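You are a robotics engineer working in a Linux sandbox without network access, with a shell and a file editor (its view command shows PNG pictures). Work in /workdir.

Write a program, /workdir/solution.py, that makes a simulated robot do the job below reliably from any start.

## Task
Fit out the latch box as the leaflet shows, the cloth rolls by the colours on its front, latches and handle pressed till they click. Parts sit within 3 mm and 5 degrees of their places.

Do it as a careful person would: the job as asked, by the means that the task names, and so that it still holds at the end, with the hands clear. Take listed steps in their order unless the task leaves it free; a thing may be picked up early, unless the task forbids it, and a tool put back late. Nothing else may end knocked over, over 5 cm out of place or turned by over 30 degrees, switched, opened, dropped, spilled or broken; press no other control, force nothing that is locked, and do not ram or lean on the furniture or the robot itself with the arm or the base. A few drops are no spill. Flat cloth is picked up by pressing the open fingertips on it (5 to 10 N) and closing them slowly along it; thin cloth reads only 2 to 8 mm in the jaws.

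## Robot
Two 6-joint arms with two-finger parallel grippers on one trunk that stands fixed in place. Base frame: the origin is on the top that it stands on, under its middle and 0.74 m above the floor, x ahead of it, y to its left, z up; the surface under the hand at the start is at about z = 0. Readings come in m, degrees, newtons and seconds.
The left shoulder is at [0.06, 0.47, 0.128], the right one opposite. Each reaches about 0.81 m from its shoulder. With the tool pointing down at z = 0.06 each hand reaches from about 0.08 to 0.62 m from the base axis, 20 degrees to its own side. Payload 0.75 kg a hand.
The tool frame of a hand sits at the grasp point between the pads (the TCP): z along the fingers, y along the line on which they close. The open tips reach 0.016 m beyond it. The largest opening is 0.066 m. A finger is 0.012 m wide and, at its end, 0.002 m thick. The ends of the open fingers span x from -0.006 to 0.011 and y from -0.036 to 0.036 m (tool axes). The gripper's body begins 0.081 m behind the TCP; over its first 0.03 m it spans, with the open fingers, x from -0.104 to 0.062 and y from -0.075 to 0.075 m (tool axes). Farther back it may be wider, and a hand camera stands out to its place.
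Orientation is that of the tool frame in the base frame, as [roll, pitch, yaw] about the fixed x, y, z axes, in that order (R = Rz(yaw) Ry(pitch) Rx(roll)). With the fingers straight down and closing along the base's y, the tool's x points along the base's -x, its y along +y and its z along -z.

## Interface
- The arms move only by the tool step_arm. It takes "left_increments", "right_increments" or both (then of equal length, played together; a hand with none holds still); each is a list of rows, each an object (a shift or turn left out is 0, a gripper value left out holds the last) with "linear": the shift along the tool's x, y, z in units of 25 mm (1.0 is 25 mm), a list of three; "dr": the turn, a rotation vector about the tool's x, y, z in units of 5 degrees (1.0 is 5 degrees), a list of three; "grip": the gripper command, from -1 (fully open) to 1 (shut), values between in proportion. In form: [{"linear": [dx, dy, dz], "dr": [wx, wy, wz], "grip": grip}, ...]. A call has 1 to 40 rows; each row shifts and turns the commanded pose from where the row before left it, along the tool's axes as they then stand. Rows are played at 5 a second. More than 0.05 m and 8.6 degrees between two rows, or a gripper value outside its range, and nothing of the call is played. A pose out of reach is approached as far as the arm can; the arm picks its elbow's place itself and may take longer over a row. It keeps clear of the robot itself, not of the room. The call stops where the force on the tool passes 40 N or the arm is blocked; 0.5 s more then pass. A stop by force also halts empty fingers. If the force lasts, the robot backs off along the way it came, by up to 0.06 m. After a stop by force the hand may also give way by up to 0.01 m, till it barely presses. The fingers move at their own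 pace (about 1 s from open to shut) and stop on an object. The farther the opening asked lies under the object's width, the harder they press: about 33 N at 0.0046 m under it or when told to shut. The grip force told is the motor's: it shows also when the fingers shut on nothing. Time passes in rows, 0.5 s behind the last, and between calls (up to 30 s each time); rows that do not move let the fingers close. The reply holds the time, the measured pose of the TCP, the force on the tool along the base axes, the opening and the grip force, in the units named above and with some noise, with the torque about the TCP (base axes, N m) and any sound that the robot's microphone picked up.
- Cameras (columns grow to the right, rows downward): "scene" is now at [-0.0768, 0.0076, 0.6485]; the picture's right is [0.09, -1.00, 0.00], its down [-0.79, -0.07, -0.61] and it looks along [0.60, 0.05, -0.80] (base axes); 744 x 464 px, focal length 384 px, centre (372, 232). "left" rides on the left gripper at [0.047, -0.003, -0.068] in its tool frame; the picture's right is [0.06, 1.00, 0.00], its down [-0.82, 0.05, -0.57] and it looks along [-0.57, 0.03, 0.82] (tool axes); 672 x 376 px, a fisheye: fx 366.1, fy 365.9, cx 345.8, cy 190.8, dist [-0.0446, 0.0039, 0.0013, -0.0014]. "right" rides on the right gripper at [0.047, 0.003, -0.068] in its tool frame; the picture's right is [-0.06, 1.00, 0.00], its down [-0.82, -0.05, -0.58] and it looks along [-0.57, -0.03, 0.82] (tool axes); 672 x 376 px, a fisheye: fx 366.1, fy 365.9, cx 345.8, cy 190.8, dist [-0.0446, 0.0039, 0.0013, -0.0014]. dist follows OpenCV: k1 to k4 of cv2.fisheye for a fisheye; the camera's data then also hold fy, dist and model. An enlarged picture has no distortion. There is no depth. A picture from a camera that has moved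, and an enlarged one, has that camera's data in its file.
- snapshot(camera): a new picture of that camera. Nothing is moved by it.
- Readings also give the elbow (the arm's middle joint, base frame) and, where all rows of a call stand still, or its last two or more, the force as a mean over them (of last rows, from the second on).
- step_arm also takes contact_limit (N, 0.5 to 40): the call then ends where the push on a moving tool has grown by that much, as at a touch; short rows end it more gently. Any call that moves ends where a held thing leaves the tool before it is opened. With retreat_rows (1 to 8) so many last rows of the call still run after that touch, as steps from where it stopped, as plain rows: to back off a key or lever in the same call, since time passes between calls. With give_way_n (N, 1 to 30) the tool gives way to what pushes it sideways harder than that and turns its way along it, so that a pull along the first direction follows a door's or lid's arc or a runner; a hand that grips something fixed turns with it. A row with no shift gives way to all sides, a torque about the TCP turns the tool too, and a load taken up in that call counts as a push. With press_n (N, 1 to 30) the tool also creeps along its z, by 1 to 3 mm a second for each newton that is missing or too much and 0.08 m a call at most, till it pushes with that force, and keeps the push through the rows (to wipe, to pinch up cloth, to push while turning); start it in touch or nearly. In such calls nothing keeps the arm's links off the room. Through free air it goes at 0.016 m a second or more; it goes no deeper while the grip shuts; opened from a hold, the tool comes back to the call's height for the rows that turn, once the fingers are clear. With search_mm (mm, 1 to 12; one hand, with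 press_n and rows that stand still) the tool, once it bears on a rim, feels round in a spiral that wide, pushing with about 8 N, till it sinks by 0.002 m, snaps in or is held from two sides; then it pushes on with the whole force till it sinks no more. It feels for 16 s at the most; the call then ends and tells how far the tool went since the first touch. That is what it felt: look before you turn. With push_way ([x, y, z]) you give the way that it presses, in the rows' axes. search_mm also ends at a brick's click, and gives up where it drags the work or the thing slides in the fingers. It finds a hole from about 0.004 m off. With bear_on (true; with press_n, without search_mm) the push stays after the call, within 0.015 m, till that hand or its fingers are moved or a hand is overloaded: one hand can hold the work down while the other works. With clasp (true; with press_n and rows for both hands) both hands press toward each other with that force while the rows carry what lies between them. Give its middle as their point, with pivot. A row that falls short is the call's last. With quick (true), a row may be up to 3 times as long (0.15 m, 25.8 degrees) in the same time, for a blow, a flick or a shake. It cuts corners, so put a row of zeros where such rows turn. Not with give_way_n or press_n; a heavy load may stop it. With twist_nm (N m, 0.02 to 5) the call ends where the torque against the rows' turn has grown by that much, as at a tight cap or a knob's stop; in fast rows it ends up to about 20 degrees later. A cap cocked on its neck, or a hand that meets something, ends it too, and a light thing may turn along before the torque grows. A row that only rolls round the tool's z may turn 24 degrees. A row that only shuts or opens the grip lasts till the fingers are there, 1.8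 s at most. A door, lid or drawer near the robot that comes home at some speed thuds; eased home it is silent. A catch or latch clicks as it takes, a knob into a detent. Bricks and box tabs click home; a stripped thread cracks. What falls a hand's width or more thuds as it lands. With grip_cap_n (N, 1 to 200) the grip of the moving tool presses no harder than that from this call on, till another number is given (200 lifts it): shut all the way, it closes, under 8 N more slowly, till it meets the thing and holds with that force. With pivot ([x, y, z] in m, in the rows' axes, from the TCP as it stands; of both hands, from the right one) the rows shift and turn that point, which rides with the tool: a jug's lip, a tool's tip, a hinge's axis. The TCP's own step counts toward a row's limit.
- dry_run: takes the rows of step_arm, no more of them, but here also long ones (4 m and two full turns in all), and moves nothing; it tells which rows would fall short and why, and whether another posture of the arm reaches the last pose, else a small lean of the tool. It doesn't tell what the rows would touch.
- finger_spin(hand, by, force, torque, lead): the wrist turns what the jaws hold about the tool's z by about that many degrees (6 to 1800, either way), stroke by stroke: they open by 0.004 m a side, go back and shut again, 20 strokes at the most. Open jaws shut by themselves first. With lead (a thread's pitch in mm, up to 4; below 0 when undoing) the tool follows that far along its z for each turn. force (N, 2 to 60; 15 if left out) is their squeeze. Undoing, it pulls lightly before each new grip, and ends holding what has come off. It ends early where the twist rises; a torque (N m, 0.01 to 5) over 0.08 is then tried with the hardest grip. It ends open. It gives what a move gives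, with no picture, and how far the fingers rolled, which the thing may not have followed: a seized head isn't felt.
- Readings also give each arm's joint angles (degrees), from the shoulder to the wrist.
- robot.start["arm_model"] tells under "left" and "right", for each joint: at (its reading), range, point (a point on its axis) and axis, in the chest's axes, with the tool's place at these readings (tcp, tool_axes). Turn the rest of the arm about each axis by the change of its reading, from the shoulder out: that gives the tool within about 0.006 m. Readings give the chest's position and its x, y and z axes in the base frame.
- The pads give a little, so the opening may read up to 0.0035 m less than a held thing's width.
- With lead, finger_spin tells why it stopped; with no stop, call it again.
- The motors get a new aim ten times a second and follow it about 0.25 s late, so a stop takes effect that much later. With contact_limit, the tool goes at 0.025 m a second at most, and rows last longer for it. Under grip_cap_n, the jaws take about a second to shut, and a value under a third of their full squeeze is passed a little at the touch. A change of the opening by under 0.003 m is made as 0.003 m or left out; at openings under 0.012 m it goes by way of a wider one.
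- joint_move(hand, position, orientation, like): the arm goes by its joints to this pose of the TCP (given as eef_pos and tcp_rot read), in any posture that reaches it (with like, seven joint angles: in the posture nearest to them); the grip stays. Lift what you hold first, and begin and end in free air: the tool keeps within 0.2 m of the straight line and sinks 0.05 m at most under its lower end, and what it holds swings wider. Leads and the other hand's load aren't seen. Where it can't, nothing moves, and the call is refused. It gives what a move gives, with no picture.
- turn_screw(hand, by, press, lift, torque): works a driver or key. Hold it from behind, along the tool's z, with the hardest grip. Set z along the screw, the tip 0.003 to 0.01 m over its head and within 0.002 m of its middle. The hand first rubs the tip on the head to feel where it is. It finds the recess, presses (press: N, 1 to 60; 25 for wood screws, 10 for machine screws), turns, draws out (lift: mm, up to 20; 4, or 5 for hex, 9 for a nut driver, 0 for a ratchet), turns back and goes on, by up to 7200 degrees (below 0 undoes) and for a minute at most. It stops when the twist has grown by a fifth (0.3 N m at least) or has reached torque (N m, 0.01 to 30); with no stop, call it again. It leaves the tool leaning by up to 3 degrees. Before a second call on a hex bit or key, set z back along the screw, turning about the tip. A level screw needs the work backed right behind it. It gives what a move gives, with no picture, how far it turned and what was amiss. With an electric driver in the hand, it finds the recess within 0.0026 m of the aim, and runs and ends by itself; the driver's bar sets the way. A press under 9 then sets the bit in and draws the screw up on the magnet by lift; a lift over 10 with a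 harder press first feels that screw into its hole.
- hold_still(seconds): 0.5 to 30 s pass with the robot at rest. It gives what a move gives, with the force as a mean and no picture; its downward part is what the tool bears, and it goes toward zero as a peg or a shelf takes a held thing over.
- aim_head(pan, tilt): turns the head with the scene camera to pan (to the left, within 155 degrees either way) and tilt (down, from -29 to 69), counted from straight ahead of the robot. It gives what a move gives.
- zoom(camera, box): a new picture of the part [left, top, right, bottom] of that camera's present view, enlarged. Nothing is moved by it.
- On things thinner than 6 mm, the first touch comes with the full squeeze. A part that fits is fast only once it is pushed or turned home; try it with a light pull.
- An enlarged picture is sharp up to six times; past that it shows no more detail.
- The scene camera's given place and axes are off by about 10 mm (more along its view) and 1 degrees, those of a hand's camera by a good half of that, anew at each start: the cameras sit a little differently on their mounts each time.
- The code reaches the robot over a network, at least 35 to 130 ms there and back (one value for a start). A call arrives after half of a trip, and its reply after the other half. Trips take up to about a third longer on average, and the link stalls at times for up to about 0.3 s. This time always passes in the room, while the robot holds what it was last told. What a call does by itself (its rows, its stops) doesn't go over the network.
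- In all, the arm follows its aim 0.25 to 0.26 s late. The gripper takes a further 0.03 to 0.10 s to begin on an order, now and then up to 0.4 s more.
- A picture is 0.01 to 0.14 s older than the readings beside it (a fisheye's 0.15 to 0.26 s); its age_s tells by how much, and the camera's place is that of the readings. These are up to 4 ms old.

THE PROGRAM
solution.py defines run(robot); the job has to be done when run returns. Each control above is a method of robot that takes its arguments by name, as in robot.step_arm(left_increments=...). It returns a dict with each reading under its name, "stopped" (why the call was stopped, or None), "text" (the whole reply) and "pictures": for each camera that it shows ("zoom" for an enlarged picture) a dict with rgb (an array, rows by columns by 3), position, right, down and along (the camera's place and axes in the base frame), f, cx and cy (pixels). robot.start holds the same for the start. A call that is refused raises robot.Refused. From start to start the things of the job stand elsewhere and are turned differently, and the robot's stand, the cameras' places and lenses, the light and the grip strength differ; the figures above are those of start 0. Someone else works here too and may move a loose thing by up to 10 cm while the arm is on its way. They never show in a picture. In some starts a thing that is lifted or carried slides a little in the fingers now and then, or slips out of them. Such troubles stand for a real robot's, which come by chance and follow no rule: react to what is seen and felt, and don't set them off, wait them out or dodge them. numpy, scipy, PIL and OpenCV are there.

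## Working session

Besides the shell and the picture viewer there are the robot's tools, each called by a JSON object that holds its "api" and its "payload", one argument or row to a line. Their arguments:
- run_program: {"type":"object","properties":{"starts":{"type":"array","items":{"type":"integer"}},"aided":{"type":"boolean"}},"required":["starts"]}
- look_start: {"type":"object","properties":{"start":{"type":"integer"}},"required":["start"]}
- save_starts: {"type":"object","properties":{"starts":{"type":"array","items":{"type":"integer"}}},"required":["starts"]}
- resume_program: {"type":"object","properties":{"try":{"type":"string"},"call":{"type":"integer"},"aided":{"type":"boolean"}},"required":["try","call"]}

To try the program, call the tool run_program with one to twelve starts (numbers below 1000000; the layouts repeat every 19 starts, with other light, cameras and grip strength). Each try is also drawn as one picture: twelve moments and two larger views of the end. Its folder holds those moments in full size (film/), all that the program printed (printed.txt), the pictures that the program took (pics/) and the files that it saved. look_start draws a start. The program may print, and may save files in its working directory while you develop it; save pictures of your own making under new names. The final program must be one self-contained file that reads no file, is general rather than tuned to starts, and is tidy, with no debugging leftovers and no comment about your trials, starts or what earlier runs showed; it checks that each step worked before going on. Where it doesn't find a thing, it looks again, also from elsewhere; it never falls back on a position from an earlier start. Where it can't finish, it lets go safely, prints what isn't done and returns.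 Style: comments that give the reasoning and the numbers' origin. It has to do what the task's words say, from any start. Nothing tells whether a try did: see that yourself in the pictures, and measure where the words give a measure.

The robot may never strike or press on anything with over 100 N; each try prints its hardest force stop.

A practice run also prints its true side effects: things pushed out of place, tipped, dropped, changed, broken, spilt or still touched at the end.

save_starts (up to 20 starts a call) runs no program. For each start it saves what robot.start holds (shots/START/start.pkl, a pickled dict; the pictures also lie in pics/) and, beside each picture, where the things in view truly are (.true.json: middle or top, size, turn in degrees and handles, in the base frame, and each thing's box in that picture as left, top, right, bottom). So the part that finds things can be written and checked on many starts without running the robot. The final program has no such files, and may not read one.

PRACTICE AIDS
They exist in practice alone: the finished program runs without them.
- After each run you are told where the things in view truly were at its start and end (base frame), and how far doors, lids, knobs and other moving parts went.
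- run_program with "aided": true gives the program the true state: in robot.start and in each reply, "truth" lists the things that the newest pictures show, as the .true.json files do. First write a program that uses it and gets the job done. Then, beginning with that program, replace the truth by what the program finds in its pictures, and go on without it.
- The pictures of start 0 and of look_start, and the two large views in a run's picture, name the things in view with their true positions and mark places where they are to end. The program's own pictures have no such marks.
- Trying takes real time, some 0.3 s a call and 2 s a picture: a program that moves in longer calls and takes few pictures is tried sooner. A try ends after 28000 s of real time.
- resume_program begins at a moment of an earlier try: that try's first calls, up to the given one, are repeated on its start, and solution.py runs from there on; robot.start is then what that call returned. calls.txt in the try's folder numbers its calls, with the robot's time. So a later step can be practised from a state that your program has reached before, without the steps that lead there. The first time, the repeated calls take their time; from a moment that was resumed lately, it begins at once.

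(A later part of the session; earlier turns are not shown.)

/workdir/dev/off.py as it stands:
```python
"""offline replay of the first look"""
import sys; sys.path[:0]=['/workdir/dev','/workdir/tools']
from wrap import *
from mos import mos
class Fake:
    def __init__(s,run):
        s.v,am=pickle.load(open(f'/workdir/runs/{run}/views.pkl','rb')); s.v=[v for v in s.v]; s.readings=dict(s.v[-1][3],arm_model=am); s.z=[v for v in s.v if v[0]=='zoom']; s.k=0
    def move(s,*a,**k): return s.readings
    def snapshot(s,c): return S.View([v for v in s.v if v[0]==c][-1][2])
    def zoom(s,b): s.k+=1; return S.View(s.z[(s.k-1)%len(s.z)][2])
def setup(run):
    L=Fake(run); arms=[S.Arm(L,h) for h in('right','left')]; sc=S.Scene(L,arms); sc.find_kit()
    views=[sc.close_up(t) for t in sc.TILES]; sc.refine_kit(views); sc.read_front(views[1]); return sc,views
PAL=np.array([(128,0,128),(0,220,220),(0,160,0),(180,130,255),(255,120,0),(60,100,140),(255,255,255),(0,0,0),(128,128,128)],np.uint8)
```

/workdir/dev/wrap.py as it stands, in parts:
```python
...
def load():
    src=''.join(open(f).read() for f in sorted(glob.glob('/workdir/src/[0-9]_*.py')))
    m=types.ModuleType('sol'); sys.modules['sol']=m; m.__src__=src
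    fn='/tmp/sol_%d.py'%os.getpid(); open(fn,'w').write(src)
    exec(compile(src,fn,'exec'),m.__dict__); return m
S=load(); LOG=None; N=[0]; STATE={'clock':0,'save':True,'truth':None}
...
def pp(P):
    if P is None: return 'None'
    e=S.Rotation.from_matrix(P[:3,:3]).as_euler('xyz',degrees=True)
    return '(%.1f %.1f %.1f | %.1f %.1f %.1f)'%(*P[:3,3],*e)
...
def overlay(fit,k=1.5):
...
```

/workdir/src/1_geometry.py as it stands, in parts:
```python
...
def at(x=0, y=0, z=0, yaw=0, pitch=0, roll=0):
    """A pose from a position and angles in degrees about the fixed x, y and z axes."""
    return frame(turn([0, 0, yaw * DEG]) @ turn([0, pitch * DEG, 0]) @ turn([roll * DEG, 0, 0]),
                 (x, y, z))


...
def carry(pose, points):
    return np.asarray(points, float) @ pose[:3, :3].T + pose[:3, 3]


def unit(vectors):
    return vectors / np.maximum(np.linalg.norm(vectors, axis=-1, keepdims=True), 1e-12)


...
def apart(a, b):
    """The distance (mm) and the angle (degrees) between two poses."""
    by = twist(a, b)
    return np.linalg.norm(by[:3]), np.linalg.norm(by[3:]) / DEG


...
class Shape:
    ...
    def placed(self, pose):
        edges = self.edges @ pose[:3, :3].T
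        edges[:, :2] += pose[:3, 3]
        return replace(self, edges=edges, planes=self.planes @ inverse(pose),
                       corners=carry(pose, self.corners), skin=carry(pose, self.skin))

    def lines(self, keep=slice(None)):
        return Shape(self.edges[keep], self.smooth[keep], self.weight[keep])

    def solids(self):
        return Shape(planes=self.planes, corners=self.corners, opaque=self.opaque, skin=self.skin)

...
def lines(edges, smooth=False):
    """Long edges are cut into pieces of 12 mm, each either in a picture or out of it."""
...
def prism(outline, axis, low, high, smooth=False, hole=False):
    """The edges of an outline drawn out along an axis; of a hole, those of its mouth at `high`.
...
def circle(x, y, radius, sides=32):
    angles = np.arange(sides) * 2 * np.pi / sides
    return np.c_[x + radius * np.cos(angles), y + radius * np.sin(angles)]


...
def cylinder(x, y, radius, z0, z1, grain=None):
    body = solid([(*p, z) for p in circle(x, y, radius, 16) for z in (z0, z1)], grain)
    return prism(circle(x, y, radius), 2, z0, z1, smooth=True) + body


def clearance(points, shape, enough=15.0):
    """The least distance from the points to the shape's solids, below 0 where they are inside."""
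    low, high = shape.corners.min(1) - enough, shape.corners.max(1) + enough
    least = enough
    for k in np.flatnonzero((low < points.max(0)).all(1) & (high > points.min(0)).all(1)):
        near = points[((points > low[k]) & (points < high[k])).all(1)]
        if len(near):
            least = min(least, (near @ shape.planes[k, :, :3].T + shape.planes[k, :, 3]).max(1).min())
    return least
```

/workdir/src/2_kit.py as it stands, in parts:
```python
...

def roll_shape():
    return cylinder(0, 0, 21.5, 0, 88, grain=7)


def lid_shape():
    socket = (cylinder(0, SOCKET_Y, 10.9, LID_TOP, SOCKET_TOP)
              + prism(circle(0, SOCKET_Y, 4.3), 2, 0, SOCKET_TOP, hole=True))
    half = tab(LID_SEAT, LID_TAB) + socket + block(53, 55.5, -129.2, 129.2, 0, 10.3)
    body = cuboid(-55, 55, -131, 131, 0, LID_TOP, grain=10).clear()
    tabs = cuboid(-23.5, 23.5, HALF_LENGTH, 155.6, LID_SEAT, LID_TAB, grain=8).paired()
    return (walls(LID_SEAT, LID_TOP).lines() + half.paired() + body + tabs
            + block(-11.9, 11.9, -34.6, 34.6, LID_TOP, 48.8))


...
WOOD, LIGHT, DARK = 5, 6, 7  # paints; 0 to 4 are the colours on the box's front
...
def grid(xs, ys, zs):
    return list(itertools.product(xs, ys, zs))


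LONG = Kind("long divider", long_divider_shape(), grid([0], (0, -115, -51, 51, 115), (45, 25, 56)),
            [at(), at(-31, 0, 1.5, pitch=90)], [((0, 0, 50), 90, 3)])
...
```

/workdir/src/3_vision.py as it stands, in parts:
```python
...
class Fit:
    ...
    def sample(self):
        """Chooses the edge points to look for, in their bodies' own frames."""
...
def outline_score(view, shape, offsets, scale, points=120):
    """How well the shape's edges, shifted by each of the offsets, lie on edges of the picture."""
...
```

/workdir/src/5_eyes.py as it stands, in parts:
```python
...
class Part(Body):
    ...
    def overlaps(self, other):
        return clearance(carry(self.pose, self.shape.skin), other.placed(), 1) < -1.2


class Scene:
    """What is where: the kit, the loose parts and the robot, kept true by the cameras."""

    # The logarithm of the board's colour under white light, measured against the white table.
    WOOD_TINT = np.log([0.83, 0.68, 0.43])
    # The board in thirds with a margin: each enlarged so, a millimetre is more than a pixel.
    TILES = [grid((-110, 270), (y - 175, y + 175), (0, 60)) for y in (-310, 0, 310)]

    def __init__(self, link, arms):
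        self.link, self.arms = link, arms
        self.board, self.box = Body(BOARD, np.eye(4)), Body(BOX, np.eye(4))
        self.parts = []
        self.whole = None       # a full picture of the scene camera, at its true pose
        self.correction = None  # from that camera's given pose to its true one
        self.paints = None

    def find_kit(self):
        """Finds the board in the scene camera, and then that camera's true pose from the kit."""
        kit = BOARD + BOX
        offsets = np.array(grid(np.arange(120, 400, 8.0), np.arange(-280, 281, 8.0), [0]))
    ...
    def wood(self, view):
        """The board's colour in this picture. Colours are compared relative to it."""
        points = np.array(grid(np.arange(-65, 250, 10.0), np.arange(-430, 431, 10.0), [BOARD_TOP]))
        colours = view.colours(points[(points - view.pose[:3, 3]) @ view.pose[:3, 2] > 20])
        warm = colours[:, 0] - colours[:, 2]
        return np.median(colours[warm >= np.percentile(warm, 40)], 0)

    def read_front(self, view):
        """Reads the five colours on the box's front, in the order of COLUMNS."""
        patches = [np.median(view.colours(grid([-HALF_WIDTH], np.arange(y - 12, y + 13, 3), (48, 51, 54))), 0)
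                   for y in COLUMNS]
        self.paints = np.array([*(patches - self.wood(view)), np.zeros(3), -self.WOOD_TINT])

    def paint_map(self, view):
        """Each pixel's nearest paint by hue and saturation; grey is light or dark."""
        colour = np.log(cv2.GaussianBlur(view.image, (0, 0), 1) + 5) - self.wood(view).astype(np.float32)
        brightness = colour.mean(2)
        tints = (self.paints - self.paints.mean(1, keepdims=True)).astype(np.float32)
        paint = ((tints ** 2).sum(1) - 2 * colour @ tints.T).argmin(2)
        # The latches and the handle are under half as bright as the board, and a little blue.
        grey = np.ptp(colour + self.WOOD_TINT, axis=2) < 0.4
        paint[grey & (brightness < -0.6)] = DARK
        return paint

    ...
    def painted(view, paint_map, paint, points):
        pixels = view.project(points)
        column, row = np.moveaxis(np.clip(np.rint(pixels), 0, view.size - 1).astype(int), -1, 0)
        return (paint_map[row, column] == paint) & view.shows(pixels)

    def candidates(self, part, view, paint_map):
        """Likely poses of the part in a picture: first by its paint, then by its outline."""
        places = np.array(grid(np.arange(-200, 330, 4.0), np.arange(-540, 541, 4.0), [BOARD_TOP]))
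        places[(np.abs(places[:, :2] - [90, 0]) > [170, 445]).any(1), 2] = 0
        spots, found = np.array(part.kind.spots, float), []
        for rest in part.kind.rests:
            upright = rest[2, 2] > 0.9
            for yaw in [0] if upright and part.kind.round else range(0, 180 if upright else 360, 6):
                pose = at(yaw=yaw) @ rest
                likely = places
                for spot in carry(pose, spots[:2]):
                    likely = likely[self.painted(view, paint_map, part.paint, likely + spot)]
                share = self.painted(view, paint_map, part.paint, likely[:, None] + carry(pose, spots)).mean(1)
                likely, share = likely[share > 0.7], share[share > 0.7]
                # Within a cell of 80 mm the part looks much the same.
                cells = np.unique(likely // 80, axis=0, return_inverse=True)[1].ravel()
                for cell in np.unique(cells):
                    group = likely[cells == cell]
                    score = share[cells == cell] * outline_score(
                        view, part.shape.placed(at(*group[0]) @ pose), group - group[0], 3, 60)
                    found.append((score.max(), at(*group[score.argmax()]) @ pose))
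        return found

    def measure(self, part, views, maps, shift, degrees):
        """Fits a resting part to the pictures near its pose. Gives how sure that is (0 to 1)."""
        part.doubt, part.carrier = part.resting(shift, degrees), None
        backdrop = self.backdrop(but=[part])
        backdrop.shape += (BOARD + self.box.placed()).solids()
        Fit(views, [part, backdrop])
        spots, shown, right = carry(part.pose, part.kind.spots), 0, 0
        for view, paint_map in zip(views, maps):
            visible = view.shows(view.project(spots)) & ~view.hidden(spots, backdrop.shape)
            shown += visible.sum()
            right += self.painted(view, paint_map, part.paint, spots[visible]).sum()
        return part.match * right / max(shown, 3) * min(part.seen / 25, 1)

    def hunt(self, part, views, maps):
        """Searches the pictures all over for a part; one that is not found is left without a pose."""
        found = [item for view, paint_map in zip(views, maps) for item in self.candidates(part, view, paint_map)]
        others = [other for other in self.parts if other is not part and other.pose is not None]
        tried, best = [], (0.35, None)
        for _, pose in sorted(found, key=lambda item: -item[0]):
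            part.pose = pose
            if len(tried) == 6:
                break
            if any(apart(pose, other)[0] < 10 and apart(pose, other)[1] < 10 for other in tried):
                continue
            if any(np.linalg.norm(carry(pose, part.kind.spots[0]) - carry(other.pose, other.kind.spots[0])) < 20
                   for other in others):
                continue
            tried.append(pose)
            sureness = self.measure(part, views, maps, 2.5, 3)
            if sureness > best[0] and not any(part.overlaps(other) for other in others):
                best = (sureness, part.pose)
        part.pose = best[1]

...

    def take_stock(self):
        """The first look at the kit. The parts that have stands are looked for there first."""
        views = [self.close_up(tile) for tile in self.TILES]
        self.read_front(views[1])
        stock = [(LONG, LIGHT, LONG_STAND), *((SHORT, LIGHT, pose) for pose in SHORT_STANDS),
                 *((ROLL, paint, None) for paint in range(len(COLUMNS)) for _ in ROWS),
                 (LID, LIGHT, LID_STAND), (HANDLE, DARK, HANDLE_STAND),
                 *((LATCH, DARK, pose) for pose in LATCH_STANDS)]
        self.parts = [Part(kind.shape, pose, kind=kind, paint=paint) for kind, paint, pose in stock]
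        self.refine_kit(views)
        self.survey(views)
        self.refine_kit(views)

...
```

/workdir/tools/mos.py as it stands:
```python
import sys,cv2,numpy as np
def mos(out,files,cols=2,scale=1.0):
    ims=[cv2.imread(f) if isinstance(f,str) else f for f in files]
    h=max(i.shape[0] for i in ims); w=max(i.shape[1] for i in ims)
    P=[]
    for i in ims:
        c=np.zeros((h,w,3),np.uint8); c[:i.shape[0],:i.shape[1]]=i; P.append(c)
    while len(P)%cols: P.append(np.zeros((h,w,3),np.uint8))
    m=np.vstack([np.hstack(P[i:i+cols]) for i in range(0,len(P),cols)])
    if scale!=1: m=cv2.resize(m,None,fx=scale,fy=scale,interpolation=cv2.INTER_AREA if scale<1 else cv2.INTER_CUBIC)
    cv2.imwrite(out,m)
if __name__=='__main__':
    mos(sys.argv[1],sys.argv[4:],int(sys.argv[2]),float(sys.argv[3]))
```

View /workdir/start0/pics/000_scene.png

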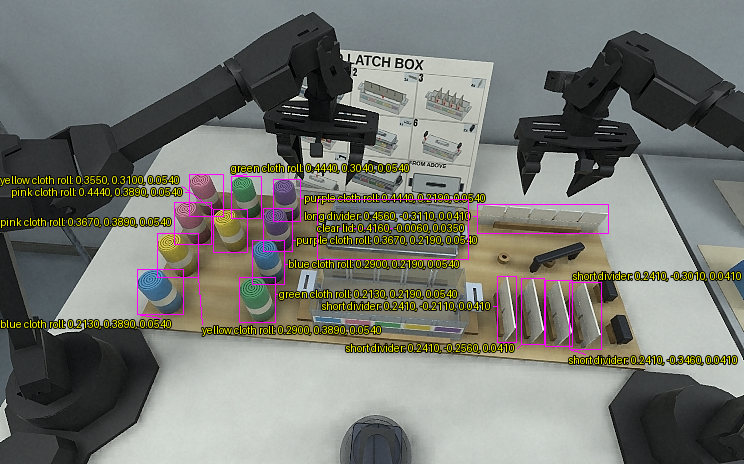

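```bash
cd /workdir && python - <<'E'
import re
p='src/2_kit.py'; s=open(p).read()
s=s.replace('''def roll_shape():
    return cylinder(0, 0, 21.5, 0, 88, grain=7)
''','''def roll_shape():
    """A cylinder with a paper band, whose ends are rounded off by 2.8 mm."""
    profile = [(18.7, 0), (20.1, 0.4), (21.1, 1.4), (21.5, 2.8)]
    profile = np.array(profile + [(r, 88 - z) for r, z in profile[::-1]])
    band = prism(circle(0, 0, 21.6), 2, 34, 54)
    band.edges[:, 3] = band.edges[:, 2]  # it shows only on the side that faces the camera
    return lathe(profile) + band.lines(~band.smooth) + cylinder(0, 0, 21.4, 0.8, 87.2, grain=7).solids()
''')
open(p,'w').write(s)
E
grep -n "band" -r /workdir/dev/kit.py | head; ls runs/008_start4 runs/008_start4/pics | head -40
```

```text
runs/008_start4:
calls.txt
f001.jpg
f002.jpg
f003.jpg
f004.jpg
f005.jpg
f006.jpg
f007.jpg
f008.jpg
film
film.png
log.txt
pics
printed.txt
solution.py
views.pkl

runs/008_start4/pics:
000_left.json
000_left.png
000_right.json
000_right.png
000_scene.json
000_scene.png
005_right.json
005_right.png
007_right.json
007_right.png
009_left.json
009_left.png
011_left.json
011_left.png
015_scene.json
015_scene.png
016_zoom.json
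016_zoom.png
017_zoom.json
017_zoom.png
018_zoom.json
```

```bash
cd /workdir && python - <<'E'
p='src/2_kit.py'; s=open(p).read()
a=s.index('def roll_shape'); b=s.index('def lid_shape')
s=s[:a]+'''def roll_shape():
    """A cylinder with a paper band round its middle and ends that are rounded off by 2.8 mm."""
    end = [(19.4, 0.1), (20.7, 0.8), (21.5, 2.4)]
    band = prism(circle(0, 0, 21.5), 2, 34, 54, smooth=True)
    band.edges[:, 3] = band.edges[:, 2]  # its rims show on the side that faces the camera
    return (lathe(end + [(radius, 88 - z) for radius, z in end[::-1]]) + band.lines(~band.smooth)
            + cylinder(0, 0, 21.1, 1, 87, grain=7).solids())


'''+s[b:]
open(p,'w').write(s)
p='src/1_geometry.py'; s=open(p).read()
s=s.replace('''def clearance(''','''def lathe(profile):
    """The outline edges of a smooth body that is turned about z from (radius, height) points."""
    def ring(radius, height, steps):
        return carry(at(z=height, yaw=steps * 360 / 32), np.c_[circle(0, 0, radius), np.zeros(32)])

    normals = np.r_[[(0, -1)], unit(np.diff(profile, axis=0)[:, ::-1] * [1, -1]), [(0, 1)]]
    rings = [np.stack([ring(*point, 0), ring(*point, 1), ring(*below, 0.5), ring(*above, 0.5)], 1)
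             for point, below, above in zip(profile, normals, normals[1:])]
    sides = [np.stack([ring(*low, 0), ring(*high, 0), ring(*normal, -0.5), ring(*normal, 0.5)], 1)
             for low, high, normal in zip(profile, profile[1:], normals[1:]) if abs(normal[1]) < 0.1]
    return lines(np.concatenate(rings + sides), smooth=True)


def clearance(''')
open(p,'w').write(s)
p='src/5_eyes.py'; s=open(p).read()
s=s.replace('''        self.paints = np.array([*(patches - self.wood(view)), np.zeros(3), -self.WOOD_TINT])
''','''        # White parts take on about a third of the board's tint from the light that it throws back.
        self.paints = np.array([*(patches - self.wood(view)), np.zeros(3), -0.62 * self.WOOD_TINT])
''')
s=s.replace('''        grey = np.ptp(colour + self.WOOD_TINT, axis=2) < 0.4
        paint[grey & (brightness < -0.6)] = DARK
''','''        grey = (paint == LIGHT) | (np.ptp(colour + self.WOOD_TINT, axis=2) < 0.4)
        paint[grey & (brightness < -0.55)] = DARK
''')
open(p,'w').write(s)
E
cat > /tmp/t1.py <<'E'
import sys; sys.path.insert(0,'/workdir/dev')
from off import *
ims=[]
for run in ['008_start4','008_start7','008_start10','008_start14']:
    sc,views=setup(run)
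    pickle.dump((sc.correction,),open('/tmp/x.pkl','wb'))
    for v in (views[0],views[2]):
        ims+= [np.clip(v.image[...,::-1],0,255).astype(np.uint8), PAL[sc.paint_map(v)]]
mos('/tmp/a.png',ims,4,0.62)
E
python /tmp/t1.py
```

```text
(no output)
```

View /tmp/a.png

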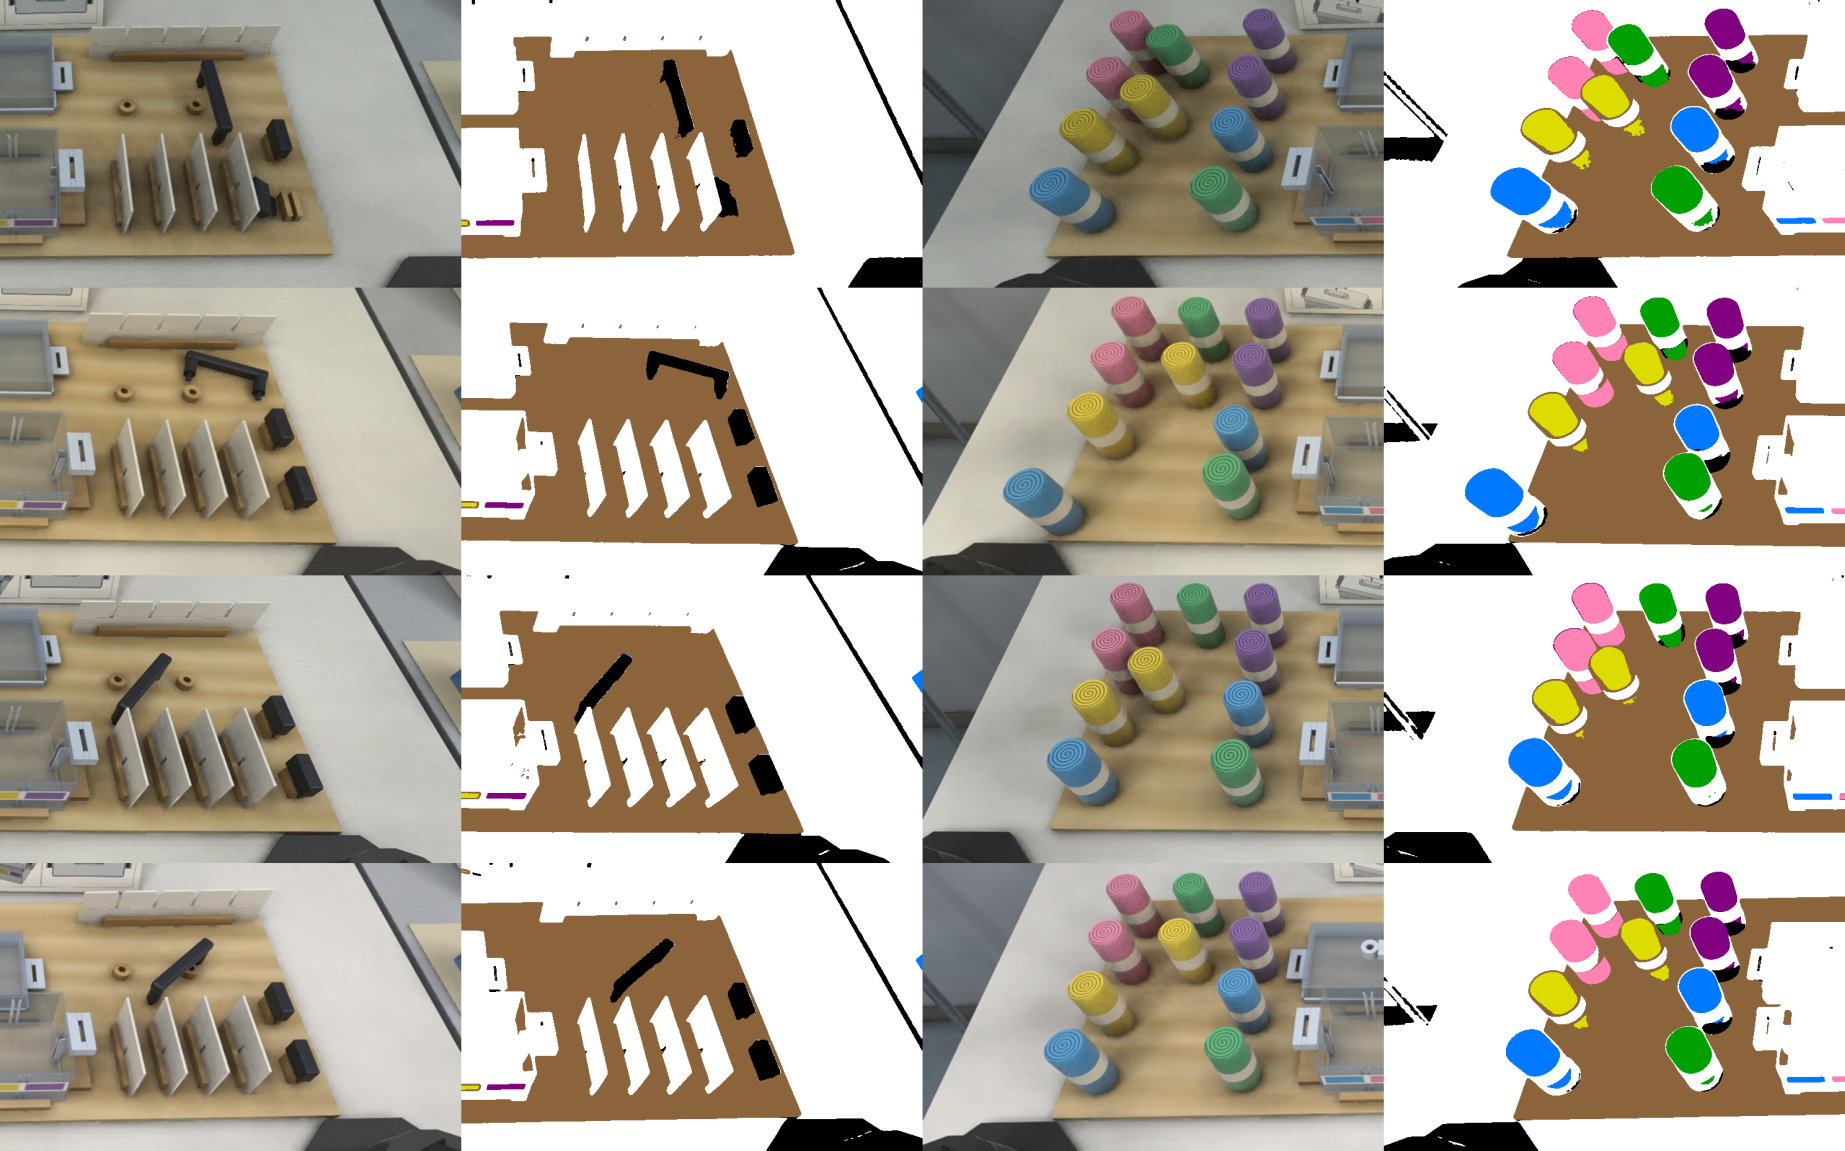

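```bash
cd /workdir && python - <<'E'
p='src/5_eyes.py'; s=open(p).read()
a=s.index('    def candidates'); b=s.index('    def measure')
s=s[:a]+'''    def candidates(self, part, rest, view, paint_map):
        """Likely poses of the part in a picture: first by its paint, then by its outline."""
        places = self.FLOOR[self.painted(view, paint_map, part.paint,
                                         self.FLOOR + [0, 0, carry(rest, part.kind.spots[0])[2]])]
        upright, found = rest[2, 2] > 0.9, []
        for yaw in [0] if upright and part.kind.round else range(0, 180 if upright else 360, 6):
            pose = at(yaw=yaw) @ rest
            pose[:2, 3] -= carry(pose, part.kind.spots[0])[:2]
            share = self.painted(view, paint_map, part.paint, places[:, None] + carry(pose, part.kind.spots))
            likely, share = places[share.mean(1) > 0.55], share.mean(1)[share.mean(1) > 0.55]
            # Within a cell of 100 mm the part looks much the same.
            cells = likely[:, :2] // 100 @ [100, 1]
            for cell in np.unique(cells):
                group = likely[cells == cell]
                score = share[cells == cell] * outline_score(
                    view, part.shape.placed(at(*group[0]) @ pose), group - group[0], 3, 60)
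                found += [(score[k], at(*group[k]) @ pose) for k in np.argsort(-score)[:20]]
        return found

'''+s[b:]
a=s.index('    def hunt'); b=s.index('    def take_stock')
s=s[:a]+'''    def hunt(self, part, rest, views, maps):
        """Searches the pictures all over for a part; one that is not found is left without a pose."""
        found = [item for view, paint_map in zip(views, maps)
                 for item in self.candidates(part, rest, view, paint_map)]
        others = [other for other in self.parts if other is not part and other.pose is not None]
        taken = [carry(other.pose, other.kind.spots[0]) for other in others]
        tried, best = [], (self.SURE, None)
        for _, pose in sorted(found, key=lambda item: -item[0]):
            if len(tried) == 6 or best[0] > 0.8:
                break
            if (any(np.linalg.norm(carry(pose, part.kind.spots[0]) - spot) < 18 for spot in taken)
                    or any(np.less(apart(pose, other), 10).all() for other in tried)):
                continue
            tried.append(pose)
            part.pose = pose
            sureness = self.measure(part, views, maps, 2.5, 3)
            if sureness > best[0] and not any(part.overlaps(other) for other in others):
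                best = (sureness, part.pose)
        part.pose = best[1]

    def survey(self, views):
        """Checks every loose part where it is believed to be, and hunts those that are not there."""
        maps = [self.paint_map(view) for view in views]
        loose = [part for part in self.parts if not part.fitted]
        gone = [part for part in loose if part.pose is None or self.measure(part, views, maps, 1.5, 2) < self.SURE]
        for part in gone:
            part.pose = None
        # Standing is tried twice before lying: the parts found first explain what they hide.
        for rest in (0, 0, -1):
            for part in gone:
                if part.pose is None:
                    self.hunt(part, part.kind.rests[rest], views, maps)
        for part in gone:
            if part.pose is not None:
                self.measure(part, views, maps, 1, 1)

'''+s[b:]
s=s.replace('''    TILES = [grid((-110, 270), (y - 175, y + 175), (0, 60)) for y in (-310, 0, 310)]
''','''    TILES = [grid((-110, 270), (y - 175, y + 175), (0, 60)) for y in (-310, 0, 310)]
    # Where a loose part may be: on the board, or on the table within some 100 mm of it.
    FLOOR = np.array([(x, y, BOARD_TOP if -75 < x < 255 and abs(y) < 440 else 0)
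                      for x in range(-160, 300, 4) for y in range(-540, 541, 4)], float)
    SURE = 0.45
''')
open(p,'w').write(s)
E
cat > /tmp/t2.py <<'E'
import sys; sys.path.insert(0,'/workdir/dev')
from off import *
import json
ims=[]
m0=S.Scene.measure
def measure(self,part,*a):
    r=m0(self,part,*a); part.sure=r
    if r>0.25 and V: print('      m',part.kind.name,part.paint,pp(part.pose),part.seen,'%.2f %.2f'%(part.match,r))
    return r
S.Scene.measure=measure
V=len(sys.argv)>2
for run in sys.argv[1].split(','):
    L=Fake(run); arms=[S.Arm(L,h) for h in('right','left')]; sc=S.Scene(L,arms); sc.find_kit(); t=time.time(); sc.take_stock(); print(run,time.time()-t,pp(sc.box.pose))
    for p in sc.parts: print('   ',p.kind.name,p.paint,pp(p.pose),p.seen,'%.2f %.2f'%(p.match,p.sure))
E
python /tmp/t2.py 008_start4,008_start7 & python /tmp/t2.py 008_start10,008_start14 > /tmp/o2; wait; cat /tmp/o2
```

```text
008_start4 5.955336809158325 (-0.1 0.0 0.0 | 0.0 0.0 -0.0)
    long divider 6 (215.0 -305.1 10.0 | -0.0 -0.0 -0.1) 290 0.92 0.66
    short divider 6 (-0.1 -205.1 10.0 | -0.0 -0.0 -0.0) 170 0.98 0.70
    short divider 6 (-0.1 -250.1 10.0 | -0.0 -0.0 0.0) 122 0.98 0.87
    short divider 6 (-0.1 -295.2 10.0 | -0.0 -0.0 0.0) 86 0.98 0.98
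    short divider 6 (-0.1 -340.2 10.0 | -0.0 -0.0 0.0) 89 0.98 0.98
    cloth roll 0 (203.2 225.2 10.0 | -0.0 -0.1 0.0) 175 0.94 0.94
    cloth roll 0 (126.1 225.2 10.0 | 0.1 -0.1 0.0) 184 0.96 0.96
    cloth roll 1 (97.0 344.3 10.0 | 0.0 0.0 0.0) 98 0.93 0.93
    cloth roll 1 (49.0 395.2 10.0 | -0.0 -0.0 -0.0) 104 0.94 0.94
    cloth roll 2 (-28.0 225.2 10.0 | 0.1 -0.1 0.0) 199 0.95 0.95
    cloth roll 2 (178.3 340.4 10.0 | 0.0 -0.1 0.0) 123 0.98 0.98
    cloth roll 3 (203.2 395.4 10.0 | 0.0 -0.0 -0.0) 62 0.94 0.94
    cloth roll 3 (125.8 395.0 10.0 | -0.0 -0.0 -0.0) 58 0.97 0.97
    cloth roll 4 (49.1 225.2 10.0 | 0.1 -0.1 -0.0) 191 0.94 0.94
    cloth roll 4 (-28.0 395.3 10.0 | 0.0 -0.0 0.0) 110 0.94 0.94
    lid 6 (174.9 -0.0 9.9 | -0.0 0.1 -0.1) 1291 0.78 0.78
    handle 7 (116.8 -331.0 10.0 | 0.0 0.0 92.5) 88 0.93 0.93
    latch 7 None 11 0.73 0.21
    latch 7 (59.8 -400.0 10.0 | -0.0 -0.0 -0.2) 31 1.00 1.00
008_start7 3.0953798294067383 (-0.1 0.1 0.0 | 0.0 0.0 0.0)
    long divider 6 (215.0 -305.0 10.0 | 0.0 -0.1 -0.0) 309 0.90 0.86
    short divider 6 (-0.1 -205.1 10.0 | -0.0 0.0 0.0) 174 0.99 0.99
    short divider 6 (-0.2 -250.1 10.0 | -0.0 0.0 0.0) 152 0.99 0.99
    short divider 6 (-0.2 -295.1 10.0 | -0.0 -0.0 0.0) 93 0.98 0.98
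    short divider 6 (-0.1 -340.1 10.0 | -0.0 0.0 -0.0) 94 0.96 0.96
    cloth roll 0 (126.1 225.3 10.0 | 0.0 -0.1 -0.0) 176 0.97 0.97
    cloth roll 0 (203.1 225.3 10.0 | 0.0 -0.1 0.0) 146 0.94 0.94
    cloth roll 1 (48.9 395.4 10.0 | 0.0 -0.0 -0.0) 101 0.88 0.88
    cloth roll 1 (125.9 310.4 10.0 | 0.1 -0.0 -0.0) 117 0.90 0.90
    cloth roll 2 (-28.0 225.3 10.0 | 0.1 -0.1 -0.0) 191 0.96 0.96
    cloth roll 2 (203.3 310.4 10.0 | 0.0 -0.1 -0.0) 127 0.98 0.98
    cloth roll 3 (203.1 395.3 10.0 | 0.0 -0.0 0.0) 85 0.96 0.96
    cloth roll 3 (126.1 395.4 10.0 | 0.0 -0.0 -0.0) 95 0.97 0.97
    cloth roll 4 (-50.0 424.4 10.0 | 0.1 -0.0 0.0) 108 0.96 0.96
    cloth roll 4 (34.1 227.3 10.0 | 0.1 -0.1 -0.0) 164 0.96 0.96
    lid 6 (174.8 0.1 9.9 | 0.0 0.1 -0.0) 1200 0.83 0.83
    handle 7 (142.8 -353.2 10.0 | -0.0 0.0 160.4) 99 0.51 0.51
    latch 7 (-20.3 -400.0 10.0 | -0.0 0.0 -0.1) 36 1.00 1.00
    latch 7 (59.7 -400.0 10.0 | -0.0 -0.0 -0.2) 32 1.00 1.00
008_start10 3.221881628036499 (-0.1 0.2 0.0 | 0.0 0.0 -0.0)
    long divider 6 (215.1 -305.0 10.0 | 0.0 -0.0 -0.0) 317 0.94 0.62
    short divider 6 (-0.1 -205.1 10.0 | -0.0 0.0 0.0) 185 0.97 0.77
    short divider 6 (-0.1 -250.1 10.0 | -0.0 0.0 0.0) 165 0.98 0.90
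    short divider 6 (-0.1 -295.1 10.0 | -0.0 -0.0 0.0) 98 0.95 0.95
    short divider 6 (-0.1 -340.2 10.0 | -0.0 -0.0 0.0) 101 0.98 0.98
    cloth roll 0 (126.1 225.4 10.0 | 0.1 -0.1 -0.0) 164 0.98 0.98
    cloth roll 0 (203.1 225.4 10.0 | 0.0 -0.0 -0.0) 135 0.96 0.96
    cloth roll 1 (49.0 395.5 10.0 | 0.0 -0.1 -0.0) 99 0.89 0.89
    cloth roll 1 (97.0 344.5 10.0 | 0.0 -0.1 -0.0) 94 0.98 0.98
    cloth roll 2 (-28.0 225.4 10.0 | 0.1 -0.2 -0.0) 186 0.99 0.99
    cloth roll 2 (203.2 310.5 10.0 | 0.0 -0.1 -0.0) 106 0.95 0.95
    cloth roll 3 (203.2 395.5 10.0 | 0.0 -0.0 -0.0) 83 0.95 0.95
    cloth roll 3 (126.0 395.4 10.0 | -0.0 -0.0 0.0) 62 0.90 0.90
    cloth roll 4 (-28.1 395.5 10.0 | 0.1 -0.1 -0.0) 104 0.98 0.98
    cloth roll 4 (49.0 225.4 10.0 | 0.1 -0.1 -0.0) 180 0.98 0.98
    lid 6 (175.1 0.2 9.9 | 0.0 0.0 0.0) 1251 0.83 0.83
    handle 7 (98.6 -243.5 9.9 | 0.0 -0.0 47.1) 142 0.94 0.88
    latch 7 (-20.3 -400.0 10.0 | -0.0 0.0 0.0) 38 1.00 1.00
    latch 7 (59.8 -400.0 10.0 | -0.0 -0.0 -0.0) 34 1.00 1.00
008_start14 12.44037914276123 (-0.1 0.1 0.0 | 0.0 0.0 -0.0)
    long divider 6 (215.1 -305.1 10.0 | 0.0 -0.0 -0.1) 314 0.93 0.58
    short divider 6 (-0.2 -205.1 10.0 | -0.0 -0.0 0.0) 172 0.99 0.91
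    short divider 6 (-0.1 -250.1 10.0 | -0.0 -0.0 0.1) 160 0.99 0.99
    short divider 6 (-0.1 -295.2 10.0 | -0.0 0.0 0.0) 93 0.97 0.97
    short divider 6 (-0.1 -340.2 10.0 | -0.0 0.0 -0.0) 95 0.96 0.96
    cloth roll 0 (126.0 225.4 10.0 | 0.1 -0.0 -0.0) 166 0.95 0.95
    cloth roll 0 (203.2 225.4 10.0 | 0.0 -0.0 -0.0) 145 0.94 0.94
    cloth roll 1 (49.1 395.4 10.0 | 0.0 -0.0 -0.0) 99 0.89 0.89
    cloth roll 1 (126.0 310.5 10.0 | 0.1 -0.0 0.0) 104 0.89 0.89
    cloth roll 2 (-28.0 225.3 10.0 | 0.1 -0.1 -0.0) 192 0.98 0.98
    cloth roll 2 (203.3 310.5 10.0 | 0.0 -0.1 -0.0) 112 0.96 0.96
    cloth roll 3 (203.3 395.5 10.0 | 0.0 -0.0 0.0) 85 0.99 0.99
    cloth roll 3 (126.2 395.5 10.0 | 0.0 -0.0 0.0) 92 0.96 0.96
    cloth roll 4 (-28.0 395.5 10.0 | 0.1 -0.0 -0.0) 104 0.95 0.95
    cloth roll 4 (49.1 225.3 10.0 | 0.1 -0.1 -0.0) 184 0.99 0.99
    lid 6 (125.0 33.1 9.8 | -0.0 -0.0 -1.4) 1323 0.79 0.79
    handle 7 (108.2 -290.2 10.0 | -0.0 -0.1 39.6) 126 0.88 0.79
    latch 7 (-20.3 -400.0 10.0 | -0.0 -0.0 -0.1) 35 1.00 1.00
    latch 7 (59.9 -400.0 10.0 | -0.0 -0.0 -0.2) 33 0.94 0.94
```

```bash
cd /workdir && sed -i 's/(45, 25, 56)/(52, 42, 58)/' src/2_kit.py && cat > /tmp/t3.py <<'E'
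import sys; sys.path.insert(0,'/workdir/dev')
from off import *
m0=S.Scene.measure
def measure(self,part,views,*a):
    b=part.pose
    r=m0(self,part,views,*a); part.sure=r; global VV; VV=views
    if part.kind is S.HANDLE: print('      m',part.kind.name,pp(b),pp(part.pose),part.seen,'%.2f %.2f'%(part.match,r))
    return r
S.Scene.measure=measure
L=Fake('008_start7'); arms=[S.Arm(L,h) for h in('right','left')]; sc=S.Scene(L,arms); sc.find_kit(); sc.take_stock()
f=types.SimpleNamespace(views=VV[:1],bodies=[p for p in sc.parts if p.pose is not None]); S.Fit.sample(f)
cv2.imwrite('/tmp/a.png',overlay(f,4)[300:1000,900:2100])
E
python /tmp/t3.py
```

```text
      m handle (125.0 -270.0 10.0 | 0.0 0.0 0.0) (124.2 -267.4 10.0 | -0.0 -0.0 0.3) 144 0.22 0.00
      m handle (144.0 -352.0 10.0 | 0.0 0.0 162.0) (142.8 -353.2 10.0 | -0.0 0.0 160.5) 98 0.52 0.52
      m handle (-104.0 -456.0 0.0 | 0.0 0.0 174.0) (-101.2 -456.1 0.0 | 0.0 -0.0 178.7) 43 0.37 0.37
      m handle (-104.0 444.0 0.0 | 0.0 0.0 174.0) (-100.5 444.6 0.0 | 0.0 -0.0 179.9) 52 0.46 0.31
      m handle (-104.0 464.0 0.0 | 0.0 0.0 6.0) (-101.7 463.6 0.0 | 0.0 0.0 2.7) 42 0.33 0.22
      m handle (-108.0 484.0 0.0 | 0.0 0.0 12.0) (-108.4 484.6 0.0 | -0.0 -0.0 11.3) 28 0.18 0.06
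      m handle (-104.0 -444.0 0.0 | 0.0 0.0 174.0) (-100.8 -444.9 0.0 | 0.0 -0.0 179.2) 49 0.47 0.47
      m handle (142.8 -353.2 10.0 | -0.0 0.0 160.5) (142.8 -353.2 10.0 | -0.0 0.0 160.4) 99 0.51 0.51
```

View /tmp/a.png

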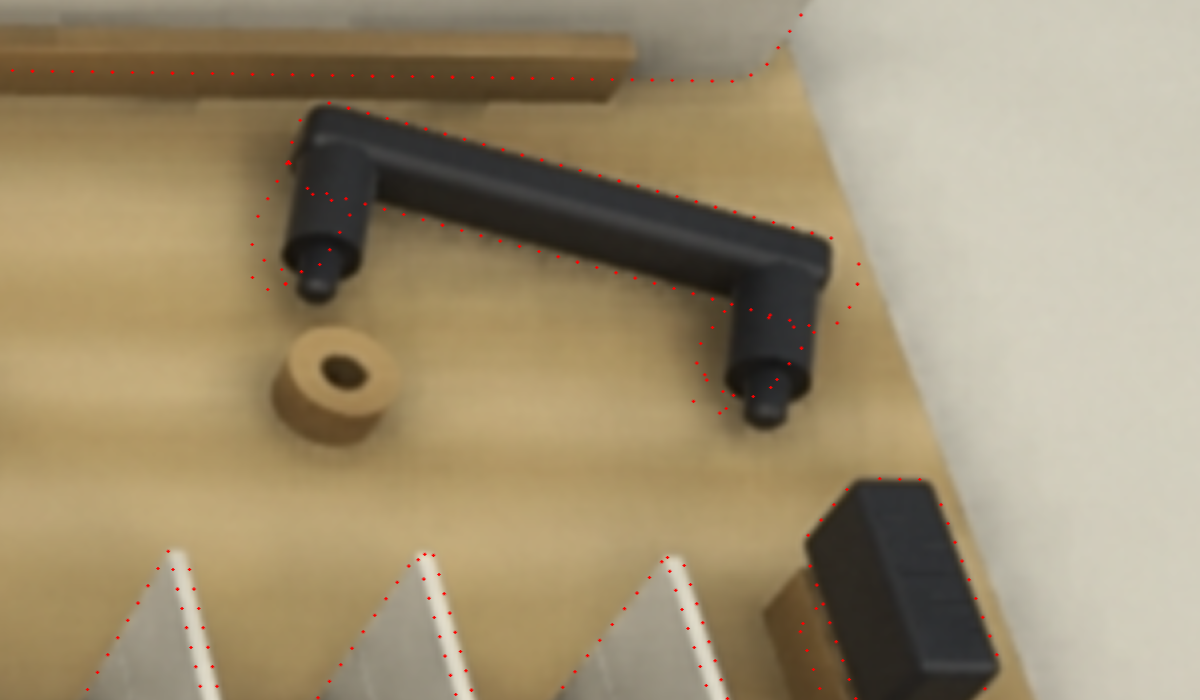

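```bash
cd /workdir && ls shots shots/7 shots/7/pics && cat > /tmp/t4.py <<'E'
import sys; sys.path[:0]=['/workdir/tools']
import pickle,cv2,numpy as np
from mos import mos
ims=[]
for s in range(19):
    d=pickle.load(open(f'/workdir/shots/{s}/start.pkl','rb'))
    im=d['pictures']['right']['rgb'][...,::-1].copy()
    im2=cv2.resize(d['pictures']['scene']['rgb'][170:370,420:744,::-1],None,fx=1.4,fy=1.4,interpolation=cv2.INTER_CUBIC)
    cv2.putText(im2,str(s),(5,25),0,0.9,(0,0,255),2); ims.append(im2)
mos('/tmp/a.png',ims,4,1)
E
python /tmp/t4.py
```

```text
shots:
0
1
10
11
12
13
14
15
16
17
18
2
3
4
5
6
7
8
9

shots/7:
pics
start.pkl

shots/7/pics:
000_left.json
000_left.png
000_left.true.json
000_right.json
000_right.png
000_right.true.json
000_scene.json
000_scene.png
000_scene.true.json
```

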